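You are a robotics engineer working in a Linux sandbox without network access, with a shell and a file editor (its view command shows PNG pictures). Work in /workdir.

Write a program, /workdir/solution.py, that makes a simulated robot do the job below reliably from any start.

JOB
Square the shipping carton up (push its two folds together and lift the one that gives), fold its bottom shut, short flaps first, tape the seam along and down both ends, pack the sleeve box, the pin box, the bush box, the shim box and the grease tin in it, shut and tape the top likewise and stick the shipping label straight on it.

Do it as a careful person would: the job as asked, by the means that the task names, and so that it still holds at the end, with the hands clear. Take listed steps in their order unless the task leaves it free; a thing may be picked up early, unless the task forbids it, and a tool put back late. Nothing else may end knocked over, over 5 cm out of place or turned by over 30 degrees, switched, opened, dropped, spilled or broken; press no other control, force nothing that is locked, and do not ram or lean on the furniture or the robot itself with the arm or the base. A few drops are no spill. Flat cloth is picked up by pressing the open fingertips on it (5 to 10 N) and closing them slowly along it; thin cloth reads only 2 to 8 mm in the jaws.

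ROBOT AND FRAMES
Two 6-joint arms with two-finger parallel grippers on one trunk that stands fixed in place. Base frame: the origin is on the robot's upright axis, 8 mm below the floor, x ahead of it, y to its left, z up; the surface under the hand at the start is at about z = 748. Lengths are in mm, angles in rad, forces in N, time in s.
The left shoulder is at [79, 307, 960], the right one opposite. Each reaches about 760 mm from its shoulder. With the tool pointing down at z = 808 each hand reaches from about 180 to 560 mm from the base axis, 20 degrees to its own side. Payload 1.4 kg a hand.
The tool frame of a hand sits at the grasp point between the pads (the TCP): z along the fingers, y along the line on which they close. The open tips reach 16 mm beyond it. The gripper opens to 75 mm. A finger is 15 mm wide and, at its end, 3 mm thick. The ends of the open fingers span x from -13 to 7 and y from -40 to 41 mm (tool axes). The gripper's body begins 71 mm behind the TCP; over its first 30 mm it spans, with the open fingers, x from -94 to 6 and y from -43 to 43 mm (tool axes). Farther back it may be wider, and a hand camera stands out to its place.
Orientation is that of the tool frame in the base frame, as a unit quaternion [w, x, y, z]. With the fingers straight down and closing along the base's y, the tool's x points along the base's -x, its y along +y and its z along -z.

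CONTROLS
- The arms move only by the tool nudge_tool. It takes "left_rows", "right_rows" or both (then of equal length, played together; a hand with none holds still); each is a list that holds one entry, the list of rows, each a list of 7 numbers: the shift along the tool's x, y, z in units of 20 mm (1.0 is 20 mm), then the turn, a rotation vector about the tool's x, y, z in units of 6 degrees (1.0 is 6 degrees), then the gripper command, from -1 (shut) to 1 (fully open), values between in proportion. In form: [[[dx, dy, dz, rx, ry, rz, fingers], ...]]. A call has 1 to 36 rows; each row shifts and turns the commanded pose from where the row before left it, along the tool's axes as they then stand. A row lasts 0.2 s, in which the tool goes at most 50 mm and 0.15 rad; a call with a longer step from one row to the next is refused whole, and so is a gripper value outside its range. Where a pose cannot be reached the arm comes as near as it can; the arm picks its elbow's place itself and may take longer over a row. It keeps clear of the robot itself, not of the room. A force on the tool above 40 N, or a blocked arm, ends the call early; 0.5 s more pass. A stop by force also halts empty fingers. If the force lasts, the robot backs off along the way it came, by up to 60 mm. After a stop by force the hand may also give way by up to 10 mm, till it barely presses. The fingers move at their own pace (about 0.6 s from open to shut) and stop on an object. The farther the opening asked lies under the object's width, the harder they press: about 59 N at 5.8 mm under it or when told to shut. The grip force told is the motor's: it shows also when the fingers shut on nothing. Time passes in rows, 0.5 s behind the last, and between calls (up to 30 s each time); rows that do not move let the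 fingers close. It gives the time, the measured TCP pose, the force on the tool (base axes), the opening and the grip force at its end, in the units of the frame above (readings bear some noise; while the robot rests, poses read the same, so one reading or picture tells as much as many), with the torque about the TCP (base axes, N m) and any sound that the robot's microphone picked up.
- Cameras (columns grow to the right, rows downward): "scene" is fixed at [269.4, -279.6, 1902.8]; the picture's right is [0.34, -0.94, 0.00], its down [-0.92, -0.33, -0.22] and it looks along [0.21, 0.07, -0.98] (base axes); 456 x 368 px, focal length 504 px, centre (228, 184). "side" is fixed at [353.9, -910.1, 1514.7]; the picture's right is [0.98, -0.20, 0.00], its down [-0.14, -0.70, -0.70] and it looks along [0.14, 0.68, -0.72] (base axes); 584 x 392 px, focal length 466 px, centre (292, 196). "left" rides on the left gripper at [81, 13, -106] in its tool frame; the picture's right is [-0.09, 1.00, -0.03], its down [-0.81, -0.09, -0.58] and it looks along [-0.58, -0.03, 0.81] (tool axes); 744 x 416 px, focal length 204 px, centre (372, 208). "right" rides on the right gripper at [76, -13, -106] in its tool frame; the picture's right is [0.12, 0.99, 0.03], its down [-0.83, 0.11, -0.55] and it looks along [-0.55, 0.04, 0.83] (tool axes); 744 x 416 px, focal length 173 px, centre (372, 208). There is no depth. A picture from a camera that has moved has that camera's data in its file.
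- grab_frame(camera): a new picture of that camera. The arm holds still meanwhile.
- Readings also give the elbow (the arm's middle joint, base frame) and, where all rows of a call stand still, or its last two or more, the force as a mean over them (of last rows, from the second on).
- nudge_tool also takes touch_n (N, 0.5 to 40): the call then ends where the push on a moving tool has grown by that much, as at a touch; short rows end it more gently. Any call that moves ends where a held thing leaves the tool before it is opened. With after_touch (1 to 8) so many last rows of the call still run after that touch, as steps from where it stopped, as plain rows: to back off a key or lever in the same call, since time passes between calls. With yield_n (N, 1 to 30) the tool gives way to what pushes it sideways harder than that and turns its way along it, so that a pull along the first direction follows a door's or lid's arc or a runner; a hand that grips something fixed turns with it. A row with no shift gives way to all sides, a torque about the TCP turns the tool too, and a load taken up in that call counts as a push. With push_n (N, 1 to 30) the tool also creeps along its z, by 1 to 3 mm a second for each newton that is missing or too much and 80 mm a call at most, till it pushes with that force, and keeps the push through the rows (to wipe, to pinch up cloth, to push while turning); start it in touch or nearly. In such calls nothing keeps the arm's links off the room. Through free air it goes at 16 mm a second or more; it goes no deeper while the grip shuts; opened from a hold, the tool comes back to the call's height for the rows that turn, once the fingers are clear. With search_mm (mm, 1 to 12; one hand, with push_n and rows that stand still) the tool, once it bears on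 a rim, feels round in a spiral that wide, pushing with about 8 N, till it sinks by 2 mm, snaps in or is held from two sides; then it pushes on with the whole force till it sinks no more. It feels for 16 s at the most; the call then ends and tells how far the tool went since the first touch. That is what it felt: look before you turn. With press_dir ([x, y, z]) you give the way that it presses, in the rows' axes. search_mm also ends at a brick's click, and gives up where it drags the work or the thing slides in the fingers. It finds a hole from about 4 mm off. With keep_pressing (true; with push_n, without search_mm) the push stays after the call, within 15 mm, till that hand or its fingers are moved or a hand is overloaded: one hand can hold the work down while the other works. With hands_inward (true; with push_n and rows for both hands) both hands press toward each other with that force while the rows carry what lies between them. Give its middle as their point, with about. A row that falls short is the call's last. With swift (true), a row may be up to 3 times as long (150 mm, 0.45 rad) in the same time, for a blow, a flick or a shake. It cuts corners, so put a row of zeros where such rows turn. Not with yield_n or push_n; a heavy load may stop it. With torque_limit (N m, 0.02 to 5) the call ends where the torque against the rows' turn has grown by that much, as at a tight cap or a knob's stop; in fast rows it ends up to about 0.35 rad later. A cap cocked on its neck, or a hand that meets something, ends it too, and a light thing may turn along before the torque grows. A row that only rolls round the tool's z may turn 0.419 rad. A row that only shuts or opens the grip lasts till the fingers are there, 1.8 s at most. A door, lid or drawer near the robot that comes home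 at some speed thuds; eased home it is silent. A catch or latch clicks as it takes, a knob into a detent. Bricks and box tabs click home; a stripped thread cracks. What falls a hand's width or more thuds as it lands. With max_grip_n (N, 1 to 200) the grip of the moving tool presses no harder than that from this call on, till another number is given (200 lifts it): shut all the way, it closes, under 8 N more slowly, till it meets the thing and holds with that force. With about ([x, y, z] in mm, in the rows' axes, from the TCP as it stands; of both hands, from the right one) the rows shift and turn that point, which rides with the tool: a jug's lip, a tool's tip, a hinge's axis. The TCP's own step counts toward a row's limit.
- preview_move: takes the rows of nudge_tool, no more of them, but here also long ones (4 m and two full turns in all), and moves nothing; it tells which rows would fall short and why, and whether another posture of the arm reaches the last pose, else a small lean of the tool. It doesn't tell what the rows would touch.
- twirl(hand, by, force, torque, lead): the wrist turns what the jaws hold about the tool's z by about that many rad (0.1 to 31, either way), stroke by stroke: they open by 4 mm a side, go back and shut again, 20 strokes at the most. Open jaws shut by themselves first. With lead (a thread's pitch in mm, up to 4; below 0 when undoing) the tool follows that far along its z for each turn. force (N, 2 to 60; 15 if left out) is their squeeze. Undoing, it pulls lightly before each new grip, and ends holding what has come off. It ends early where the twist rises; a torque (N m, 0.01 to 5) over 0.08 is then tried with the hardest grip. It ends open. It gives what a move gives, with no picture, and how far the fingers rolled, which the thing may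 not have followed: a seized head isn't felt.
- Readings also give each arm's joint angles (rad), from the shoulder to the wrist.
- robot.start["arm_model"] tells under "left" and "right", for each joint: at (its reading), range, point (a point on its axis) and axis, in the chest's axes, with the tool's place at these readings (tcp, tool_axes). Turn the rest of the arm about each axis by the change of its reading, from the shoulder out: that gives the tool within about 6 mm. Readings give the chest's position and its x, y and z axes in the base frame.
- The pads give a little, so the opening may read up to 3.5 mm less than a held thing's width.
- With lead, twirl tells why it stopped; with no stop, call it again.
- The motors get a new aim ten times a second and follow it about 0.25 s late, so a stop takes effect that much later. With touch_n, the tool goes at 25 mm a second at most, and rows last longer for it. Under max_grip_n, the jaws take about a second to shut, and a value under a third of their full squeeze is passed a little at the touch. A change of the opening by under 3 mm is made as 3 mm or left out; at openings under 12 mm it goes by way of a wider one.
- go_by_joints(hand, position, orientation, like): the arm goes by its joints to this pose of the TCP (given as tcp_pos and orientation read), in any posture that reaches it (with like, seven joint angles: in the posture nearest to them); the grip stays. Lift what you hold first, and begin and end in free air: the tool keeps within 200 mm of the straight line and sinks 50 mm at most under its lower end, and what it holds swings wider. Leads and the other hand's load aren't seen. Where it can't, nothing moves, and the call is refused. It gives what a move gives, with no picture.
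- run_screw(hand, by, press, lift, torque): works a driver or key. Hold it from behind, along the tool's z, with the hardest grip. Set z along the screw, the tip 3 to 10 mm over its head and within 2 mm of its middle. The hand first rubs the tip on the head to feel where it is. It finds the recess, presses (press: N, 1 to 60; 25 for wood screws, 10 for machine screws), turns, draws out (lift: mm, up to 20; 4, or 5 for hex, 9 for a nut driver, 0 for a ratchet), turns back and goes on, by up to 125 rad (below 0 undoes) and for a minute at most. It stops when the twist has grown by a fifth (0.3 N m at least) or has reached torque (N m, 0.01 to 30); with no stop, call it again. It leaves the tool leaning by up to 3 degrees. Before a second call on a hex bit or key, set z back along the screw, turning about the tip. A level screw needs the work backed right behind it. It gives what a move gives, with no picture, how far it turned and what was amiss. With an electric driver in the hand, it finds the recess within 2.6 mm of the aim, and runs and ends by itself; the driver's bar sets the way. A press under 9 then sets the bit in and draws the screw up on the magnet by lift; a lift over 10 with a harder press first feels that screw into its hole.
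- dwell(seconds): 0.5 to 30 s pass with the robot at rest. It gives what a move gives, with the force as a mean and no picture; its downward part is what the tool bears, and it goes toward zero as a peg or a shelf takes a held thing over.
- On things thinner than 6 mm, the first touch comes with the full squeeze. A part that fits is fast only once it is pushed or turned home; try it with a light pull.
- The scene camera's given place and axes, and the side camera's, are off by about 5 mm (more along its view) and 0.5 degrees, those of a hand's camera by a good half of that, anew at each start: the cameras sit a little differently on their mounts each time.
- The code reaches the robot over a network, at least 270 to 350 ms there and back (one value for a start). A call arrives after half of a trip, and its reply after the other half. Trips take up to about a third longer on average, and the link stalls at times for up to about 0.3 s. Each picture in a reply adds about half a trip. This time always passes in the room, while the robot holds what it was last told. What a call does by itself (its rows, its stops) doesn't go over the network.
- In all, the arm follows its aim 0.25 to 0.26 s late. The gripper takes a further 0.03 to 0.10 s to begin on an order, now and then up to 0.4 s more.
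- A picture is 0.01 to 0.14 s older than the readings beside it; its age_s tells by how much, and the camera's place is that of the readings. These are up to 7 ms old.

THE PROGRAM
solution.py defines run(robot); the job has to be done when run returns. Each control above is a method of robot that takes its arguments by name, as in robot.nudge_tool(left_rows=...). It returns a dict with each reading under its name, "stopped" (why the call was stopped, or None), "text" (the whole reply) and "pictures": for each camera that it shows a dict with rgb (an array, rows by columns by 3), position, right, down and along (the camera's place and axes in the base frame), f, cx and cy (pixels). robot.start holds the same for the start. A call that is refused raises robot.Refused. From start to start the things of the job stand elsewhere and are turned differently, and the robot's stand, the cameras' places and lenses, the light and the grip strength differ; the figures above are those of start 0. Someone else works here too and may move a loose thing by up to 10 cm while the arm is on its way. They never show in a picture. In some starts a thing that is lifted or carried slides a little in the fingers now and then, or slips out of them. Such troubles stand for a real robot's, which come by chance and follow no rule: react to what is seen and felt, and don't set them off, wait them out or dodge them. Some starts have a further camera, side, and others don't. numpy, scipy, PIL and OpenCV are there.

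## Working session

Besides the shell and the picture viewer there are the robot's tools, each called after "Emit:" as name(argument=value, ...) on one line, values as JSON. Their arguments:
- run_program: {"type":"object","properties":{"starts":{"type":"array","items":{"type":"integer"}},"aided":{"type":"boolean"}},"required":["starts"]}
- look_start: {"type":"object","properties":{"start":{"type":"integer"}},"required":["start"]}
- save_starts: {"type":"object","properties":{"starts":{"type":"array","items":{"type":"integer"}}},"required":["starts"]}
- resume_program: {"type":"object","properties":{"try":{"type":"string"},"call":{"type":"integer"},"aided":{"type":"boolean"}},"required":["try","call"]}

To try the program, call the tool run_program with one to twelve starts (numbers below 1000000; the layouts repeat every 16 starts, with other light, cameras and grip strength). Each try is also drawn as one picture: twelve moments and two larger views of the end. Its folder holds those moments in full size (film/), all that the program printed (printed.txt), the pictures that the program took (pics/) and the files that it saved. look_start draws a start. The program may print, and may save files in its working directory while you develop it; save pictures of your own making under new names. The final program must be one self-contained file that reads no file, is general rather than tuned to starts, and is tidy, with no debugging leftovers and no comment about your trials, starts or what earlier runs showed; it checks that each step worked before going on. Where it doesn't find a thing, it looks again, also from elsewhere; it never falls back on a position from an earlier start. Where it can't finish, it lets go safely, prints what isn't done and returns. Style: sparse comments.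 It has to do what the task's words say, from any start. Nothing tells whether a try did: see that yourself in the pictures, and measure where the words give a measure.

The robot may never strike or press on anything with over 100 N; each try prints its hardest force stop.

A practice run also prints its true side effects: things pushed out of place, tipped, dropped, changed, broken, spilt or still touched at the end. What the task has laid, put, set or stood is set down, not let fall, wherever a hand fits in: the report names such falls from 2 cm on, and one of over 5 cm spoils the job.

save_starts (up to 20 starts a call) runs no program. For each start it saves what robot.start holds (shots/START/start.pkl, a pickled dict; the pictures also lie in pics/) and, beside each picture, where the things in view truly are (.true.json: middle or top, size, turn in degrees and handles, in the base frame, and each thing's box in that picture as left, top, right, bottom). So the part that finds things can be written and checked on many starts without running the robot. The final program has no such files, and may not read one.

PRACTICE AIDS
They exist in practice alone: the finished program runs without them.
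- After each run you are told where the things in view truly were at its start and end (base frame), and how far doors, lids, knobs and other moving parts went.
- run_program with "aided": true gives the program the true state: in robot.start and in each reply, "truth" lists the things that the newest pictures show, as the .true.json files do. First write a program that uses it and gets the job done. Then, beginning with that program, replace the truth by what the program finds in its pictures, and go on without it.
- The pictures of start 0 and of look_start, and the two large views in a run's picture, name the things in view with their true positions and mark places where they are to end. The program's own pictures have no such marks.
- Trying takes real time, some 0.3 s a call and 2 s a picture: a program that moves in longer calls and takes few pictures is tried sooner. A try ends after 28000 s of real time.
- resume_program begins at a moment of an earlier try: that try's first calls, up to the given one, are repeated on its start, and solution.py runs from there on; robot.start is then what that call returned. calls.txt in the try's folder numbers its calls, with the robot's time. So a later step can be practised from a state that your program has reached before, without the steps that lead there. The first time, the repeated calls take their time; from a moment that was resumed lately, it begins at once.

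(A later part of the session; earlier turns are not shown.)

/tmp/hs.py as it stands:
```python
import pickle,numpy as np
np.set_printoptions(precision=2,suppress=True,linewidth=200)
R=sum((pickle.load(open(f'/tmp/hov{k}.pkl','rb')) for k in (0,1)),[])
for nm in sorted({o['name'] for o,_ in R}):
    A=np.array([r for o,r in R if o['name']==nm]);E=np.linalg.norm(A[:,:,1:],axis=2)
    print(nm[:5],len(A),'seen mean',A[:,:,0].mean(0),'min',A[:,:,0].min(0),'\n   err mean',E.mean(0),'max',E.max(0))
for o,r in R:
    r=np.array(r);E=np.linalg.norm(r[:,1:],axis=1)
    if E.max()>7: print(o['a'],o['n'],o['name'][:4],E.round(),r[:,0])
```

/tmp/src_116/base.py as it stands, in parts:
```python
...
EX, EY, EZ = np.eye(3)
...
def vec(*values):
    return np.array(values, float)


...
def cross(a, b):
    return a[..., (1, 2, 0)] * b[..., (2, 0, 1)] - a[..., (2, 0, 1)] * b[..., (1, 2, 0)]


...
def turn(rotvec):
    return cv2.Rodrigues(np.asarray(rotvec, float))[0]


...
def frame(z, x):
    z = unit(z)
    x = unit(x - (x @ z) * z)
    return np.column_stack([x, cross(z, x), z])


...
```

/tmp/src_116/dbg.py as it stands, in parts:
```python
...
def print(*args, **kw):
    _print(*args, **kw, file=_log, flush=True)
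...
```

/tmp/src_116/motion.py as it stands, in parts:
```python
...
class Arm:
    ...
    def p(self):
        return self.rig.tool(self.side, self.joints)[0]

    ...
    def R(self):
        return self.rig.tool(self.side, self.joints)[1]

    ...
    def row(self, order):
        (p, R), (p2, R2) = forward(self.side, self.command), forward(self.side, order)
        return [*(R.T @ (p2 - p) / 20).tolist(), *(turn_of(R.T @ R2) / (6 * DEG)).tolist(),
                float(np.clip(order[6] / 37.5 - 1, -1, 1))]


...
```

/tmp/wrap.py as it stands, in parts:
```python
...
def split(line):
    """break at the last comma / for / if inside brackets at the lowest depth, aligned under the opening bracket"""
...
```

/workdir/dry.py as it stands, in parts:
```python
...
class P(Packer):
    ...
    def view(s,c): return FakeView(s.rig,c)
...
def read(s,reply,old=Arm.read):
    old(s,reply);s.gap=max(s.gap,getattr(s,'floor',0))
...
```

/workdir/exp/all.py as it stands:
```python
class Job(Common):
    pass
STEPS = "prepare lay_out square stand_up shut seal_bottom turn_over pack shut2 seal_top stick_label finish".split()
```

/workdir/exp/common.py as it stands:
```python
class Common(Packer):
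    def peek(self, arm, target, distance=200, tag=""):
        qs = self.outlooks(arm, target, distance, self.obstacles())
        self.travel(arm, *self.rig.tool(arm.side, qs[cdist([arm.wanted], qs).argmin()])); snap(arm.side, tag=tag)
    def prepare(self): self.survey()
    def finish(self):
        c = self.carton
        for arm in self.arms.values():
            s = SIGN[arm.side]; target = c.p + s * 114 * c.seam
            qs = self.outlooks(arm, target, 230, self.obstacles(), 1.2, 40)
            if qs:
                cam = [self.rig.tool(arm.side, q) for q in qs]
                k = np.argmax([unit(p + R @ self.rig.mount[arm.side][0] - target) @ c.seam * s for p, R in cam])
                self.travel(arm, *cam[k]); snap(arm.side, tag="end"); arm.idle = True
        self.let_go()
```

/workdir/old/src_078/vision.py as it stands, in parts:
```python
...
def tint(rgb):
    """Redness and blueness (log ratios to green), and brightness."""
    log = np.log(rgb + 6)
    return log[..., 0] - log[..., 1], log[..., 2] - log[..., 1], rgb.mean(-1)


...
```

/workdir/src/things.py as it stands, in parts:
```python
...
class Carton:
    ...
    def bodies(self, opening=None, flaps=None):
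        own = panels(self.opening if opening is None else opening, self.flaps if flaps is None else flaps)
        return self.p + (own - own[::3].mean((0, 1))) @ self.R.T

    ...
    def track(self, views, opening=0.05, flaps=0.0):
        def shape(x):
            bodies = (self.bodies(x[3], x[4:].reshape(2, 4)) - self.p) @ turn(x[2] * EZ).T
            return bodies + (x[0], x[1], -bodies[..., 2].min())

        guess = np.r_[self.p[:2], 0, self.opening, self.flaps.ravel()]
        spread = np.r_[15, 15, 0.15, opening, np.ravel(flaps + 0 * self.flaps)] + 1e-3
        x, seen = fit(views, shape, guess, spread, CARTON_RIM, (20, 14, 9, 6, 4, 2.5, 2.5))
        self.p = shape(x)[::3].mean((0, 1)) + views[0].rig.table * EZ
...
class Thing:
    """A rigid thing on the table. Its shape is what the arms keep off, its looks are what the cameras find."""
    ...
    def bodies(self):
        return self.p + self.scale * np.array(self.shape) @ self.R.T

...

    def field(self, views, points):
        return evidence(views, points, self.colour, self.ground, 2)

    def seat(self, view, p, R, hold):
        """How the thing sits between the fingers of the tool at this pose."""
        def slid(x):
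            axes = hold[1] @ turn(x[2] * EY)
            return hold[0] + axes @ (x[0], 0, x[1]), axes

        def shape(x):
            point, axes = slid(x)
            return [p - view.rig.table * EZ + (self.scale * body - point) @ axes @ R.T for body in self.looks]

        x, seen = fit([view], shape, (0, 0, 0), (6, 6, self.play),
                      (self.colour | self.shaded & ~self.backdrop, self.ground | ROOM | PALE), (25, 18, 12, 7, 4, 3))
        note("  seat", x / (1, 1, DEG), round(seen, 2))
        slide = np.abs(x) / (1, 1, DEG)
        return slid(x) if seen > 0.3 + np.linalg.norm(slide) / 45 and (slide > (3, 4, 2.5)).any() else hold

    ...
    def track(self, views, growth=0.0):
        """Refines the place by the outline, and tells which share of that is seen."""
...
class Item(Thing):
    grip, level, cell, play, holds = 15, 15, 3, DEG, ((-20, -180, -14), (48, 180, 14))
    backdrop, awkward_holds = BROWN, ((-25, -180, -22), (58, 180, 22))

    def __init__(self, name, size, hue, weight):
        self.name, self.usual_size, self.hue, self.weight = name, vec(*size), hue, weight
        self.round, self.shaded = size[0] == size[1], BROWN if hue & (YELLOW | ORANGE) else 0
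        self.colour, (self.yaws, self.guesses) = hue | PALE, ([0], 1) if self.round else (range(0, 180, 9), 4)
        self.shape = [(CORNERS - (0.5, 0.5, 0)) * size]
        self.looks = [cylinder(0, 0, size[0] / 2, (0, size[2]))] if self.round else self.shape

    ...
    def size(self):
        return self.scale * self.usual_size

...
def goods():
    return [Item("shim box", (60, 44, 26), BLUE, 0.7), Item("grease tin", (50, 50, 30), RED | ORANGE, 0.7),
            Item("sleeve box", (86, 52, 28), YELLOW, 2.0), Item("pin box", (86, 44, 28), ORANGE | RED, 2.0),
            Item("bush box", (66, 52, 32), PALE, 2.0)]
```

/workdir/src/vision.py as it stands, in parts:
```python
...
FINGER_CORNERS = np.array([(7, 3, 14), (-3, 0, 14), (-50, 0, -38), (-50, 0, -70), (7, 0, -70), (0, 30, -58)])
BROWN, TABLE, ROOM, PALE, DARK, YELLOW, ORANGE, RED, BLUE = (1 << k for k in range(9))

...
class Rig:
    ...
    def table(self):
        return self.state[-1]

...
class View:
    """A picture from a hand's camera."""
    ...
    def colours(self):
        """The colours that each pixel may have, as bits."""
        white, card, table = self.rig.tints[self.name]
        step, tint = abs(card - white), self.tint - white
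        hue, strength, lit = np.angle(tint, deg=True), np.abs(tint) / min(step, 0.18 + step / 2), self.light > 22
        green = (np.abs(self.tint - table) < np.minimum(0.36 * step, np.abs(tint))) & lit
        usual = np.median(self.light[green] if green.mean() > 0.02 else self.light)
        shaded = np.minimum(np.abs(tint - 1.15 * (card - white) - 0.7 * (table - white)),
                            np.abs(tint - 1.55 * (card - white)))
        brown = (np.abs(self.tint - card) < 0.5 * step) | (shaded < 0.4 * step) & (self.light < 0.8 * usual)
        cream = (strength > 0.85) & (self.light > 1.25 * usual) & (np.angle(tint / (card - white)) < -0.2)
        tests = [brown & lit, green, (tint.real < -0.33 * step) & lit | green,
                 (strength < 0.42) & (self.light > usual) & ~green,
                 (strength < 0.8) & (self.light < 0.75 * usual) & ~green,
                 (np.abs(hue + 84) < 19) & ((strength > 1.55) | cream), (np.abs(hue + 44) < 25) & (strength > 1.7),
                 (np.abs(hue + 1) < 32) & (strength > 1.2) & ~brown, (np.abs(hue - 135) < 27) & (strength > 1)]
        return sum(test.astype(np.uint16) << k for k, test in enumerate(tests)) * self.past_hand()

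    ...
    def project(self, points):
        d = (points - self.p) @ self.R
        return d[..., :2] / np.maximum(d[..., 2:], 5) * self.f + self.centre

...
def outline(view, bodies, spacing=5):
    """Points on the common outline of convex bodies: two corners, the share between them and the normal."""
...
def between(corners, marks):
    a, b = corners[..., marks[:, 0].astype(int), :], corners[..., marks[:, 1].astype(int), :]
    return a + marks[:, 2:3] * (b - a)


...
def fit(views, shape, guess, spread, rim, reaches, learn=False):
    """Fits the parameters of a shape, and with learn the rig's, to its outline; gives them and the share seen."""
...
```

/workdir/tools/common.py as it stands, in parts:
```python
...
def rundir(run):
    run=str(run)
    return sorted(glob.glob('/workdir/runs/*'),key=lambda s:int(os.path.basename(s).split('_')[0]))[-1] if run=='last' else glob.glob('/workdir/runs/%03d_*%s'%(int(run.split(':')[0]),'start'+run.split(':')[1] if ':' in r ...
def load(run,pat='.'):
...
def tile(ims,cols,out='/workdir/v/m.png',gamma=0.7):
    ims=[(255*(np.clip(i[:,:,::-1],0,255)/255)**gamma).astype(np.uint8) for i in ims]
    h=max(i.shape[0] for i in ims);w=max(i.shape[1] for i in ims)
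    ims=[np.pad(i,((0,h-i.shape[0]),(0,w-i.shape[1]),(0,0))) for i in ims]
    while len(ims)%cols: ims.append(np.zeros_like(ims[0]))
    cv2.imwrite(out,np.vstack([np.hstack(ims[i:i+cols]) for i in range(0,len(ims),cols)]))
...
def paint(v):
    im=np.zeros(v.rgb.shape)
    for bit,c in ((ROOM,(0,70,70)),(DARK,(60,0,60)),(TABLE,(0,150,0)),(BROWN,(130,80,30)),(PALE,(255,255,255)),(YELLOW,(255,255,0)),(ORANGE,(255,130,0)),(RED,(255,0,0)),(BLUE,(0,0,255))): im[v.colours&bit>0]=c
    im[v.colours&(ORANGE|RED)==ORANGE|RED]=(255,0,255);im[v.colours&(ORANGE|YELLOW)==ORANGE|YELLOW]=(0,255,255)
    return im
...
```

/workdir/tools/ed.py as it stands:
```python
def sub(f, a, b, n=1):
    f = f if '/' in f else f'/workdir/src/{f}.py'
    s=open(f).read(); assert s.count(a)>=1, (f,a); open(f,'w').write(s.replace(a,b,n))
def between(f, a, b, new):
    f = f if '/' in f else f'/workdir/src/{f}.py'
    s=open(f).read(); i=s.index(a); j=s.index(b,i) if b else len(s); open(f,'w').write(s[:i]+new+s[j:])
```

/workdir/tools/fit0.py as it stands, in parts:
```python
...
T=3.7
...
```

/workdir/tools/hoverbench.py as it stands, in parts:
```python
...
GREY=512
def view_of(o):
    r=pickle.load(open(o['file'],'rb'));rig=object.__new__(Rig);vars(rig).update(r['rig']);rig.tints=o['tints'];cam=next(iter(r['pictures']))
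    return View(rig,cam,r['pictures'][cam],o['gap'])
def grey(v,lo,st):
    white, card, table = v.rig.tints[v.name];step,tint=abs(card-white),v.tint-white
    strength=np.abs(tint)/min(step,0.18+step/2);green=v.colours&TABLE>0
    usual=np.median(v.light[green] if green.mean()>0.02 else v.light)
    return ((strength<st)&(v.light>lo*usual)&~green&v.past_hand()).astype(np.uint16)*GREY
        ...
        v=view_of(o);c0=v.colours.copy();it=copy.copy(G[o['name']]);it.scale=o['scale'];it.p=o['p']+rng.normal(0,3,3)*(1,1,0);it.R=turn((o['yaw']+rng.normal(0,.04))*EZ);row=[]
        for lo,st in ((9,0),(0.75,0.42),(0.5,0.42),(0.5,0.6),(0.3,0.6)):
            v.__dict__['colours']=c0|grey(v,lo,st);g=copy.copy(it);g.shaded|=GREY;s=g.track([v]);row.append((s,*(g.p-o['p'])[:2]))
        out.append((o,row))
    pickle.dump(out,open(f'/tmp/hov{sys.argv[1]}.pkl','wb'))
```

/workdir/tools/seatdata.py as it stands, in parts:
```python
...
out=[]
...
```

```bash
cd /workdir && cat > /tmp/hv.py <<'EOF'
import sys
__name__='x'
exec(open('/workdir/tools/hoverbench.py').read())
O=pickle.load(open('/tmp/hovers.pkl','rb'));G={g.name:g for g in goods()};ims=[]
for key in sys.argv[1:]:
    o=[o for o in O if f"{o['a']}:{o['n']}"==key][0]
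    v=view_of(o);it=copy.copy(G[o['name']]);it.scale=o['scale'];it.p=o['p'];it.R=turn(o['yaw']*EZ);g=copy.copy(it);s=g.track([v]);print(key,s,g.p-it.p,it.scale)
    c=np.round(v.project(it.p+15*EZ)).astype(int);x0,y0=max(0,c[0]-80),max(0,c[1]-80);row=[]
    for im in (v.rgb,paint(v)):
        im=cv2.resize(im[y0:y0+160,x0:x0+160].astype(np.float32),None,fx=2,fy=2)
        for t,col in ((it,(0,255,255)),(g,(255,0,0))):
            b=list(t.bodies())
            for x in v.project(between(np.vstack(b),outline(v,b))): cv2.circle(im,tuple(np.round((x-(x0,y0)+.5)*2-.5).astype(int)),1,col,-1)
        ims.append(im)
tile(ims,4)
EOF
python3 /tmp/hv.py 119:241:458 118:236:517 119:240:657 119:236:525; grep -A7 'move the bush' runs/119_start241/log.txt runs/119_start240/log.txt | cut -c1-150
```

```text
119:241:458 0.546875 [0.7 1.9 0. ] 1.0062517836726907
118:236:517 0.412087912087912 [0.4 0.6 0. ] 1.0474827240095244
119:240:657 0.5990783410138248 [-0.1 -0.5  0. ] 0.9960033925197859
119:236:525 0.44334975369458124 [-9.9  7.2  0. ] 1.046703729289662
runs/119_start241/log.txt:move the bush box [  16.2 -158.1   -0.   157.9  215.4  -55.8] 0.78 
runs/119_start241/log.txt-  hover 0.98 [1.9 2.1 0. ]
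runs/119_start241/log.txt-  down [-1.2  0.3 -1.1]
runs/119_start241/log.txt-  took -0.3 [-1.6  1.9 -3.6] [ 6.4  5.4 13. ] tilt 1
runs/119_start241/log.txt-  seat [2.7 1.1 0.1] 0.22
runs/119_start241/log.txt-  put [-2.6  1.  -0.2]
runs/119_start241/log.txt-== lay_out call 70 t 158 
runs/119_start241/log.txt-site [76.9 16.3 -3.5] 0.64
--
runs/119_start241/log.txt:move the bush box [  46.4  -86.3   -0.  -174.3  -97.2   23.7  176.8] 0.85 
runs/119_start241/log.txt-  hover 0.44 [-1.2  2.   0. ]
runs/119_start241/log.txt-  down [-1.4 -0.3 -2.1]
runs/119_start241/log.txt-  took -0.1 [-3.8 -0.4 -6.8] [-8.4  8.1 10.3] tilt 2
runs/119_start241/log.txt-  seat [9.7 9.1 0.3] 0.36
runs/119_start241/log.txt-  put [ 1.1 -1.8  0.8]
runs/119_start241/log.txt-take the bush box [16.1] 0.96 
runs/119_start241/log.txt-  hover 0.55 [-1.6  0.2  0. ]
--
runs/119_start240/log.txt:move the bush box [ -12.3   33.    -0.1  -41.3  -80.9   10.  -106.7] 0.86 
runs/119_start240/log.txt-  hover 0.72 [-0.5  2.4  0. ]
runs/119_start240/log.txt-  down [-0.7 -0.2  1.2]
runs/119_start240/log.txt-  took -0.4 [ 1.  -0.1 -2.4] [-9.9  8.9 16.1] tilt 0
runs/119_start240/log.txt-  seat [4.2 0.  0.2] 0.42
runs/119_start240/log.txt-  put [ 1.1 -0.1  0. ]
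runs/119_start240/log.txt-take the bush box [16.1] 0.91 
runs/119_start240/log.txt-  hover 0.6 [-1.1 -1.1  0. ]
```

View /workdir/v/m.png

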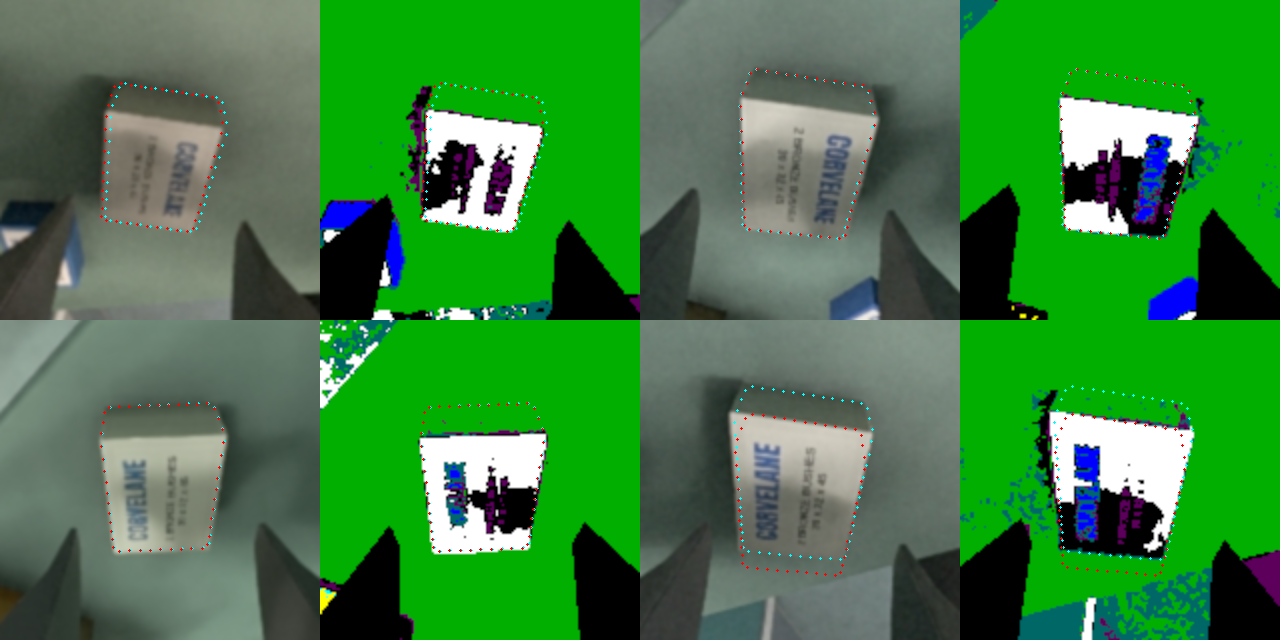

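```bash
cd /workdir && python3 - <<'EOF'
s=open('tools/hoverbench.py').read()
a=s.index("        for lo,st in");b=s.index("        out.append")
s=s[:a]+'''        for lo,st in ((9,0),(0.6,0.42)):
            v.__dict__['colours']=c0|grey(v,lo,st);g=copy.copy(it);g.shaded|=GREY;lid=copy.copy(g);s=g.track([v]);row.append((s,*(g.p-o['p'])[:2]))
            lid.looks=[it.looks[0]*(1,1,.02)+.98*it.usual_size[2]*EZ];s2=lid.track([v]);row.append(max(row[-1],(s2,*(lid.p-o['p'])[:2])))
'''+s[b:]
open('tools/hoverbench.py','w').write(s)
EOF
export OMP_NUM_THREADS=1; (python3 tools/hoverbench.py 0 & python3 tools/hoverbench.py 1; wait); python3 /tmp/hs.py | grep -v -E '^(09|10)'; cat src/sight.py
```

```text
bush  127 seen mean [0.83 0.89 0.88 0.93] min [0.4  0.59 0.47 0.72] 
   err mean [2.59 2.18 2.49 2.2 ] max [15.8  11.38 15.74 11.85]
greas 125 seen mean [0.89 0.9  0.87 0.88] min [0.57 0.57 0.57 0.57] 
   err mean [2.57 2.59 2.56 2.6 ] max [10.34 10.34 10.34 10.34]
pin b 116 seen mean [0.89 0.9  0.89 0.89] min [0.26 0.31 0.21 0.25] 
   err mean [2.84 2.88 2.85 2.89] max [8.01 7.99 8.01 7.99]
shim  97 seen mean [0.88 0.88 0.88 0.88] min [0.39 0.45 0.39 0.45] 
   err mean [2.53 2.57 2.52 2.55] max [7.34 7.34 7.34 7.34]
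sleev 126 seen mean [0.92 0.92 0.91 0.92] min [0.51 0.51 0.51 0.51] 
   err mean [2.54 2.55 2.54 2.55] max [10.14 10.14 10.14 10.14]
118:237 440 grea [7. 7. 7. 7.] [0.88 0.88 0.81 0.81]
119:235 445 pin  [7. 7. 7. 7.] [0.98 0.98 0.96 0.96]
119:236 525 bush [12.  1.  1.  2.] [0.47 0.67 0.6  0.95]
119:241 458 bush [16.  2. 16.  2.] [0.53 0.92 0.53 0.93]
118:236 517 bush [13.  1. 13.  2.] [0.43 0.84 0.55 0.94]
119:240 657 bush [15.  1. 15.  1.] [0.45 0.95 0.53 0.96]
MIDDLE = vec(520, -170, 0)


class Observer(Planner):
    def __init__(self, robot):
        super().__init__(robot)
        self.bench, self.leaflet, self.label, self.gun, self.items = Bench(), Leaflet(), Label(), Gun(), goods()
        self.standing, self.carton = [], None

    def obstacles(self, *without):
        without += self.left.load, self.right.load
        return [body for thing in self.standing if thing not in without for body in thing.bodies()]

    def loose(self):
        return [thing for thing in (self.gun, *self.items)
                if thing in self.standing and thing not in (self.left.load, self.right.load)]

    def view(self, camera):
        """A new picture. Things in whose place it shows bare table have gone astray."""
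        view = View(self.rig, camera, self.robot.grab_frame(camera=camera)["pictures"][camera], self.arms[camera].gap)
        for thing in self.loose():
            thing.astray |= evidence([view], thing.top(), thing.colour, TABLE).mean() < -0.55
        return view

    def look_for_strays(self):
        for thing in self.loose():
            if thing.astray:
                note("ASTRAY", thing.name)
                self.locate(thing)

    def outlooks(self, arm, target, distance, blocks, slant=0.5, count=60):
        """Free postures from which the arm's camera looks down at the target, past the fingers."""
        seat, axes = self.rig.mount[arm.side]
        clearance, chance, found = self.judge(arm, blocks), np.random.default_rng(0), []
        for _ in range(150 * count):
            sight = unit(vec(*chance.normal(0, slant, 2), -1))
            R = frame(sight, chance.normal(size=3)) @ turn(vec(-0.33, 0, 0) + chance.normal(0, 0.06, 3)) @ axes.T
            eye = target - distance * chance.uniform(0.85, 1.2) * sight
            q = self.rig.posture(arm.side, eye - R @ seat, R, exact=False)
            if margin(q) > 0.12 and clearance(q) > 30:
                found.append(q)
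                if len(found) == count:
                    break
        return found

    def view_from(self, arm, q, blocks=None):
        self.travel(arm, *self.rig.tool(arm.side, q), blocks=blocks)
        arm.idle = True
        return self.view(arm.side)

    def look_at(self, target, distance):
        """Two views of the target, by both hands where they can."""
        views = []
        for arm in (self.right, self.left) * 2:
            wanted = len(views) < 2 and not arm.load
            choices = wanted and self.outlooks(arm, target, distance, self.obstacles(), count=15)
            if choices:
                apart = 1.8 * any(view.name == arm.side for view in views)
                views.append(self.view_from(arm, choices[np.abs(cdist([arm.wanted], choices) - apart).argmin()]))
        return views or self.sweep()

    def sweep(self):
        """Pictures of the whole table from high up."""
        if self.standing:
            self.withdraw(self.left, self.right)
        views = []
        for turned, tilt in ((-1, 20), (0, 8), (1, 20)):
            headings = {"left": 33 * turned - 16, "right": 40 * turned - 3}
            self.swing(**{side: (vec(60, -300 * SIGN[side], 1000 + 2 * tilt) + 290 * level(heading),
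                                 hand(level(0.6 * heading), tilt), 0) for side, heading in headings.items()})
            views += [self.view(side) for side in SIGN]
        self.left.idle = self.right.idle = True
        return views

    def calibrate(self):
        """Looks at the flat carton from many postures, and learns from its outline where the hands truly are."""
        rig, views = self.rig, self.sweep()
        for side in SIGN:
            rig.learn_tints([view for view in views if view.name == side])
        grid = level_grid(MIDDLE + rig.table * EZ, 600, 10)
        _, *flat = match(evidence(views, grid, *CARTON_RIM), grid, flat_carton((0, 0, 0)), np.arange(-175, 0, 5) * DEG)
        prior, reaches = (rig.state, rig.weight), (30, 30, 25, 20, 12, 8, 5, 3, 2.5, 2.5)
        flat, seen = fit(views, flat_carton, flat, (30, 30, 0.1), CARTON_RIM, reaches, True)
        if seen < 0.4:
            raise Failure("the flat carton is not to be seen")
        self.find(self.bench, views, reach=1100)
        self.find(self.leaflet, views)
        blocks = [*(self.bench.bodies() + 90 * EZ), *(self.leaflet.bodies() - 30 * EX)]
        middle = flat_carton(flat).mean((0, 1)) + rig.table * EZ
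        for arm in (self.right, self.left):
            choices = np.array(self.outlooks(arm, middle, 330, blocks, 0.6, 150))
            picked = [choices[0]]
            while len(picked) < 10:
                picked.append(choices[cdist(choices, picked, w=(9, 2, 1, 1, 1, 0.4)).min(1).argmax()])
            while picked:
                views.append(self.view_from(arm, picked.pop(cdist([arm.wanted], picked).argmin()), blocks))
            self.withdraw(arm)
        rig.state, rig.weight = prior
        flat, seen = fit(views, flat_carton, flat, (30, 30, 0.1), CARTON_RIM, reaches, True)
        note("flat", flat / (1, 1, DEG), round(seen, 2), round(rig.table, 1))
        R = turn(flat[2] * EZ)
        self.carton = Carton(vec(*flat[:2], rig.table) + R @ vec(75, 0, 6.3), R)
        return views

    def survey(self):
        prior = self.rig.state, self.rig.weight
        for _ in range(3):
            self.rig.state, self.rig.weight = prior
            views = self.calibrate()
            latest = copy.copy(self.carton)
            stayed = latest.track(views[-2:])
            note("stayed", round(stayed, 2), latest.p - self.carton.p)
            if stayed > 0.5 and np.linalg.norm(latest.p - self.carton.p) < 5:
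                break
        self.standing.append(self.carton)
        self.find(self.bench, views, reach=1100)
        for thing in (self.leaflet, self.label, self.gun, *self.items):
            if not self.find(thing, views):
                self.locate(thing)

    def find(self, thing, views, centre=MIDDLE, reach=700):
        def allowed(grid):
            if thing is self.bench:
                return True
            balls = np.c_[grid.reshape(-1, 3)[:, :2], np.full((grid.size // 3, 2), (self.rig.table + 13, 12))]
            free = Room(self.obstacles(thing)).distances(balls).reshape(grid.shape[:2]) > 0
            return free & (self.bench.inland(grid) > 0)

        guesses = []
        for yaws in np.array_split(thing.yaws, thing.guesses):
            guess = copy.copy(thing)
            guess.scale = 1.0
            guesses.append((guess.seek(views, centre, reach, allowed, yaws),
                            guess.track(views, 0.04 * (thing in self.items)), guess))
        if len(guesses) > 4: note("  guesses", np.round([g[:2] for g in guesses], 2).tolist())
        score, seen, best = max(guesses, key=lambda guess: sum(guess[:2]))
        vars(thing).update(vars(best), astray=False)
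        note(" ", thing.name, vec(*thing.p[:2], turn_of(thing.R)[2] / DEG), f"{score:.2f} {seen:.2f} {thing.scale:.3f}")
        found = score > 0.15 and seen > 0.28 or thing is self.bench
        if found and thing not in self.standing:
            self.standing.append(thing)
        return found

    def locate(self, thing):
        """Looks for a thing round its last place, and then over the whole table."""
        last = thing.p
        for distance, reach in ((260, 140), (380, 300)):
            if self.find(thing, self.look_at(last, distance), last, reach):
                return
        if not self.find(thing, self.sweep()):
            raise Failure(f"the {thing.name} is not to be found")

    def watch(self, *others, **doubts):
        """Finds the carton in the state that it should have, or in one of the others."""
        for distance in (330, 420):
            views = self.look_at(self.carton.p, distance)
            guesses = [copy.copy(carton) for carton in (self.carton, self.carton, *others)]
            for guess in guesses[1:]:
                guess.seek(views)
            seen = [guess.track(views, **doubts) + 0.04 * (guess is guesses[0]) for guess in guesses]
            best = guesses[np.argmax(seen)]
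            note("watch", best.p, (best.p - self.carton.p)[:2], round(turn_of(best.R @ self.carton.R.T)[2] / DEG, 1), round(best.opening / DEG, 1), (best.flaps[best.upper] / DEG).round(), np.round(seen, 2).tolist(), ang("w"))
            if max(seen) > 0.45:
                vars(self.carton).update(vars(best))
                return views
        raise Failure("the carton is not to be made out")
```

```bash
cd /workdir && rm -rf /tmp/src_119 && cp -r src /tmp/src_119 && python3 - <<'EOF'
exec(open('/workdir/tools/ed.py').read())
sub('vision',"BROWN, TABLE, ROOM, PALE, DARK, YELLOW, ORANGE, RED, BLUE = (1 << k for k in range(9))","BROWN, TABLE, ROOM, PALE, GREY, DARK, YELLOW, ORANGE, RED, BLUE = (1 << k for k in range(10))")
sub('vision',"""                 (strength < 0.42) & (self.light > usual) & ~green,
""","""                 *[(strength < 0.42) & (self.light > least * usual) & ~green for least in (1, 0.6)],
""")
sub('things',"""    def seat(self, view, p, R, hold):""","""    def aspects(self):
        return [self.looks]

    def best_fit(self, views, shape, *settings):
        return max((fit(views, functools.partial(shape, looks), *settings) for looks in self.aspects()),
                   key=lambda found: found[1])

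    def seat(self, view, p, R, hold):""")
sub('things',"""        def shape(x):
            point, axes = slid(x)
            return [p - view.rig.table * EZ + (self.scale * body - point) @ axes @ R.T for body in self.looks]

        x, seen = fit([view], shape, (0, 0, 0), (6, 6, self.play),
                      (self.colour | self.shaded & ~self.backdrop, self.ground | ROOM | PALE), (25, 18, 12, 7, 4, 3))
""","""        def shape(looks, x):
            point, axes = slid(x)
            return [p - view.rig.table * EZ + (self.scale * body - point) @ axes @ R.T for body in looks]

        rim = self.colour | self.shaded & ~self.backdrop, self.ground | ROOM | PALE
        x, seen = self.best_fit([view], shape, (0, 0, 0), (6, 6, self.play), rim, (25, 18, 12, 7, 4, 3))
""")
sub('things',"""        def shape(x):
            return [vec(x[0], x[1], 0) + x[3] * body @ (turn(x[2] * EZ) @ self.R).T for body in self.looks]

        x, seen = fit(views, shape, (*self.p[:2], 0, self.scale), (8, 8, 0.13, growth + 1e-4),
                      (self.colour | self.shaded, self.ground), (14, 10, 7, 5, 3.5, 2.5))
""","""        def shape(looks, x):
            return [vec(x[0], x[1], 0) + x[3] * body @ (turn(x[2] * EZ) @ self.R).T for body in looks]

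        x, seen = self.best_fit(views, shape, (*self.p[:2], 0, self.scale), (8, 8, 0.13, growth + 1e-4),
                                (self.colour | self.shaded, self.ground), (14, 10, 7, 5, 3.5, 2.5))
""")
sub('things',"backdrop, awkward_holds = BROWN, (","backdrop, awkward_holds = BROWN | GREY, (")
sub('things',"BROWN if hue & (YELLOW | ORANGE) else 0","BROWN if hue & (YELLOW | ORANGE) else GREY * (hue == PALE)")
sub('things',"""    def field(self, views, points):
        body = evidence""","""    def aspects(self):
        \"\"\"The whole, and the top alone: shaded sides may pass for the table.\"\"\"
        return self.looks, [self.looks[0] * (1, 1, 0.02) + 0.98 * self.usual_size[2] * EZ]

    def field(self, views, points):
        body = evidence""")
EOF
ls -t /tmp/*.py | head -12; cat tools/refind2.py
```

```text
/tmp/hv.py
/tmp/hs.py
/tmp/t4.py
/tmp/t3.py
/tmp/t2.py
/tmp/wedge_stats.py
/tmp/cv.py
/tmp/fl2.py
/tmp/w.py
/tmp/o.py
/tmp/pp.py
/tmp/fl.py
#!/usr/bin/env python3
"""refind2.py k n : relearn tints + find all on calibration pictures; prints least scores and shifts"""
exec(open('/workdir/tools/common.py').read())
if os.environ.get('X'): exec(open(os.environ['X']).read())
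runs=list({os.path.basename(os.path.dirname(f)).split('start')[1]:os.path.basename(os.path.dirname(f)).replace('_start',':') for f in sorted(glob.glob('/workdir/runs/*/mark_prepare.pkl')) if int(f.split('/')[3][:3])>=86}.values())+['102:104']
for a in sys.argv[1:] or runs:
    _,T,S=state(a,'prepare' if os.path.exists(rundir(a)+'/mark_prepare.pkl') else 'fail');J=object.__new__(Packer);vars(J).update(vars(S));out=[]
    views=load(a,r'^00[0-5]')[:26]
    for side in SIGN:
        vs=[v for v in views[:6] if v.name==side];vs[0].rig.learn_tints(vs);J.rig.tints[side]=vs[0].rig.tints[side]
    for v in views: v.rig=J.rig;v.p,v.R=J.rig.eye(v,J.rig.state)
    old=[t.p for t in [J.label,J.gun]+J.items if hasattr(t,'p')]
    J.items=goods();J.standing=[J.carton]
    note=lambda *a: out.append([float(x) for x in a[3].split()[:2]]) if a[0]==' ' else 0
    J.find(J.bench,views,reach=1100)
    for it in [J.leaflet,J.label,J.gun]+J.items: J.find(it,views)
    out=np.array(out)*100
    print(a.split(':')[1],*out[:4].min(0).astype(int),*out[4:].min(0).astype(int),*out.mean(0).astype(int),'d%d'%max([0]+[np.linalg.norm(t.p-o) for t,o in zip([J.label,J.gun]+J.items,old)]),flush=True)
```

```bash
cd /workdir && python3 - <<'EOF'
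exec(open('/workdir/tools/ed.py').read())
sub('vision',"BROWN, TABLE, ROOM, PALE, GREY, DARK, YELLOW, ORANGE, RED, BLUE =","BROWN, TABLE, ROOM, PALE, DARK, YELLOW, ORANGE, RED, BLUE, GREY =")
sub('vision',"""        tests = [brown & lit, green, (tint.real < -0.33 * step) & lit | green,
                 *[(strength < 0.42) & (self.light > least * usual) & ~green for least in (1, 0.6)],
""","""        grey = (strength < 0.42) & (self.light > 0.6 * usual) & ~green
        tests = [brown & lit, green, (tint.real < -0.33 * step) & lit | green, grey & (self.light > usual),
""")
sub('vision',"(np.abs(hue - 135) < 27) & (strength > 1)]","(np.abs(hue - 135) < 27) & (strength > 1), grey]")
EOF
cat > tools/seatbench.py <<'EOF'
exec(open('/workdir/tools/common.py').read())
O=pickle.load(open('/tmp/seats.pkl','rb'));H={o['a']:o['tints'] for o in pickle.load(open('/tmp/hovers.pkl','rb'))};G={g.name:g for g in goods()};out=[];both=Item.aspects
for o in O:
    if o['a'] not in H or (o['tilt'] or 0)>20: continue
    f=glob.glob(rundir(o['a'])+'/d/%04d_*'%o['n'])[0];r=pickle.load(open(f,'rb'));rig=object.__new__(Rig);vars(rig).update(r['rig']);rig.tints=H[o['a']];cam=next(iter(r['pictures']))
    v=View(rig,cam,r['pictures'][cam],o['gap']);it=copy.copy(G[o['name']]);it.scale=o['scale']
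    Rt=frame(EZ,cross(o['R0'][:,1],EZ));A=Rt.T@o['R0'];hold=((it.size[2]/2*EZ-A@o['now'])*(1,0,1),A);row=[]
    for asp in (Thing.aspects,both):
        Item.aspects=asp;got=[];note=lambda t,x,s:got.append((*x,s));h=it.seat(v,o['p'],o['R'],hold);row.append((*got[0],h is not hold))
    out.append((o,row))
np.set_printoptions(precision=2)
for nm in G:
    A=np.array([r for o,r in out if o['name']==nm]);E=np.linalg.norm(A[:,:,:2],axis=2)
    print(nm[:5],len(A),'seen',A[:,:,3].mean(0),'err',E.mean(0),'max accepted',(E*A[:,:,4]).max(0),'n>10',(E*A[:,:,4]>10).sum(0))
for o,r in out:
    r=np.array(r)
    if (np.linalg.norm(r[:,:2],axis=1)*r[:,4]).max()>10: print(o['a'],o['n'],o['name'][:4],r[:,[0,1,3,4]].round(1).tolist())
EOF
export OMP_NUM_THREADS=1; (python3 tools/refind2.py > /tmp/rf_new.txt &) ; python3 tools/seatdata.py | head -3; time python3 tools/seatbench.py
```

```text
564 mean [0.  0.2 0.5] std [3.6 4.  2.5] [[ 5.8  6.3  3.6]
 [11.1 15.1  7.9]
 [21.8 19.9 20.6]]
shim  94 seen [0.72 0.72] err [2.89 2.95] max accepted [6.14 6.14] n>10 [0 0]
greas 121 seen [0.72 0.72] err [3.38 3.71] max accepted [11.69 11.69] n>10 [2 2]
sleev 113 seen [0.75 0.75] err [2.92 3.07] max accepted [10.82 10.82] n>10 [1 1]
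pin b 114 seen [0.7  0.71] err [3.8  3.78] max accepted [14.52 14.52] n>10 [4 4]
bush  122 seen [0.59 0.69] err [3.28 2.61] max accepted [5.85 5.85] n>10 [0 0]
089:35 100 pin  [[12.7, 2.7, 0.8, 1.0], [12.7, 2.7, 0.8, 1.0]]
101:83 91 slee [[8.3, -7.0, 0.8, 1.0], [8.3, -7.0, 0.8, 1.0]]
101:83 106 pin  [[12.0, -1.2, 0.8, 1.0], [12.0, -1.2, 0.8, 1.0]]
104:5003 61 grea [[5.7, -9.9, 0.8, 1.0], [5.7, -9.9, 0.8, 1.0]]
104:5011 67 grea [[9.9, -6.2, 0.8, 1.0], [9.9, -6.2, 0.8, 1.0]]
104:5011 109 pin  [[10.8, -3.1, 0.7, 1.0], [10.8, -3.1, 0.7, 1.0]]
107:210 356 pin  [[-6.4, 13.1, 0.7, 1.0], [-6.4, 13.1, 0.7, 1.0]]
real	0m21.050s
user	0m19.983s
sys	0m0.620s
```

```bash
cd /workdir && export OMP_NUM_THREADS=1; cat /tmp/src_119/vision.py /tmp/src_119/things.py > /tmp/oldvis.py; X=/tmp/oldvis.py python3 tools/refind2.py > /tmp/rf_old.txt; sleep 45; wc -l /tmp/rf_*.txt; python3 - <<'EOF'
import numpy as np
for f in ('old','new'):
    R=[l.replace('d','').split() for l in open(f'/tmp/rf_{f}.txt')];A=np.array(R,float);print(f,len(A),A[:,1:].min(0),A[:,1:].mean(0).round(),A[:,-1].max(),[(r[0],r[-1]) for r in R if float(r[-1])>3])
EOF
```

```text
Still running in the background as job /tmp/bash_jobs.1000/4fd9ccc92087 (pid 27628).
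```

```bash
wc -l /tmp/rf_*.txt; ps aux | grep refind | head
```

```text
  52 /tmp/rf_new.txt
  54 /tmp/rf_old.txt
 106 total
agent    27787  0.0  0.0   4320  2676 ?        S    17:40   0:00 grep refind
```

```bash
kill -- -$(cat /tmp/bash_jobs.1000/4fd9ccc92087/pid); kill 27612; python3 - <<'EOF'
import numpy as np
for f in ('old','new'):
    R=[l.replace('d','').split() for l in open(f'/tmp/rf_{f}.txt')][:52];A=np.array(R,float);print(f,len(A),A[:,1:].min(0),A[:,1:].mean(0).round(),A[:,-1].max(),[(r[0],r[-1]) for r in R if float(r[-1])>3])
EOF
```

```text
old 52 [35. 45. 37. 52. 51. 71.  0.] [46. 53. 51. 72. 56. 79.  2.] 18.0 [('35', '11'), ('43', '5'), ('46', '4'), ('47', '5'), ('51', '4'), ('73', '4'), ('78', '5'), ('86', '4'), ('92', '18'), ('94', '5'), ('104', '8'), ('5007', '5')]
new 52 [35. 45. 37. 52. 51. 72.  0.] [46. 53. 51. 72. 56. 79.  2.] 18.0 [('35', '11'), ('43', '5'), ('46', '4'), ('47', '5'), ('51', '4'), ('73', '4'), ('78', '5'), ('86', '4'), ('92', '18'), ('94', '5'), ('104', '8'), ('5007', '5')]
```

```bash
cd /workdir && grep -h -B1 -E '^   146 ' runs/1[01]?_*/log.txt | grep -E '^   146|^STOP' | sed -E 's/ in \[.*tilt/ /; s/^   146 //; s/stopped in row.*limit at//' | cut -c1-44 | tail -66 | paste - - - 
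```

```text
5.6 [33.8 -0.9  6. ] w=135.0  7	-0.0 [18.5  1.  12.3] w=135.0  0	-0.0 [16.4 -0.5 11.3] w=135.0  1
0.6 [15.2  7.  11.3] w=135.0  0	-0.2 [18.8  2.1 13.1] w=135.0  0	0.5 [17.1  4.2 10.4] w=135.0  0
-0.2 [17.7  2.4 11.6] w=135.0  0	-0.3 [18.7 -3.  13.1] w=135.0  5	0.3 [14.1  3.3 13.6] w=135.0  0
3.3 [21.1  5.5 13.4] w=135.0  1	-1.2 [16.9  2.  10.9] w=135.0  0	0.6 [17.6 -2.4 11.4] w=135.0  4
0.3 [14.9  0.4 12.7] w=135.0  0	2.3 [22.3 -4.7 13.8] w=134.2  6	-0.5 [18.8  3.  14.4] w=135.0  0
0.3 [31.4  2.9 16.9] w=135.0  12	0.5 [11.8  7.  11.8] w=135.0  0	3.8 [32.2 -2.3 15.1] w=135.0  6
0.4 [15.3  2.2 11.2] w=135.0  0	-0.3 [17.7 -1.8 13.1] w=134.8  4	1.1 [16.9  0.1 11.1] w=135.0  1
5.6 [44.2  6.6  2.1] w=135.0  6	0.2 [15.4  5.3 13.4] w=135.0 in [424, -167, 	-0.3 [19.4  4.8 13.3] w=135.0  0
1.8 [20.6  4.7 13. ] w=135.0  1	0.6 [13.2  2.2 15.3] w=135.0  0	4.4 [36.8  3.6 16. ] w=135.0  4
0.9 [30.8 -9.8 11.8] w=135.0  10	0.1 [16.4  1.1 12.5] w=135.0  0	0.2 [21.3 -2.4 12.5] w=134.0  4
4.5 [31.7  4.  13.1] w=135.0  3	1.0 [ 23.1 -10.7  17.2] w=135.0  9	0.2 [20.8 -1.4 12.7] w=134.0  4
-0.1 [11.8  3.5 12.1] w=135.0  0	STOP 138  40 N (the readings are from after 	10.8 [0.7 0.4 0.1] w=134.8  6
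-0.2 [17.2  4.9 12.4] w=135.0  0	2.8 [25.1 -0.8 14.7] w=135.0  4	
```

```bash
cd /workdir && ./build.py exp/all.py && timeout 300 ./dry.py 2 --to=lay_out 2>&1 | tail -3
```

```text
2 PI3 11c 24s cpu1
```

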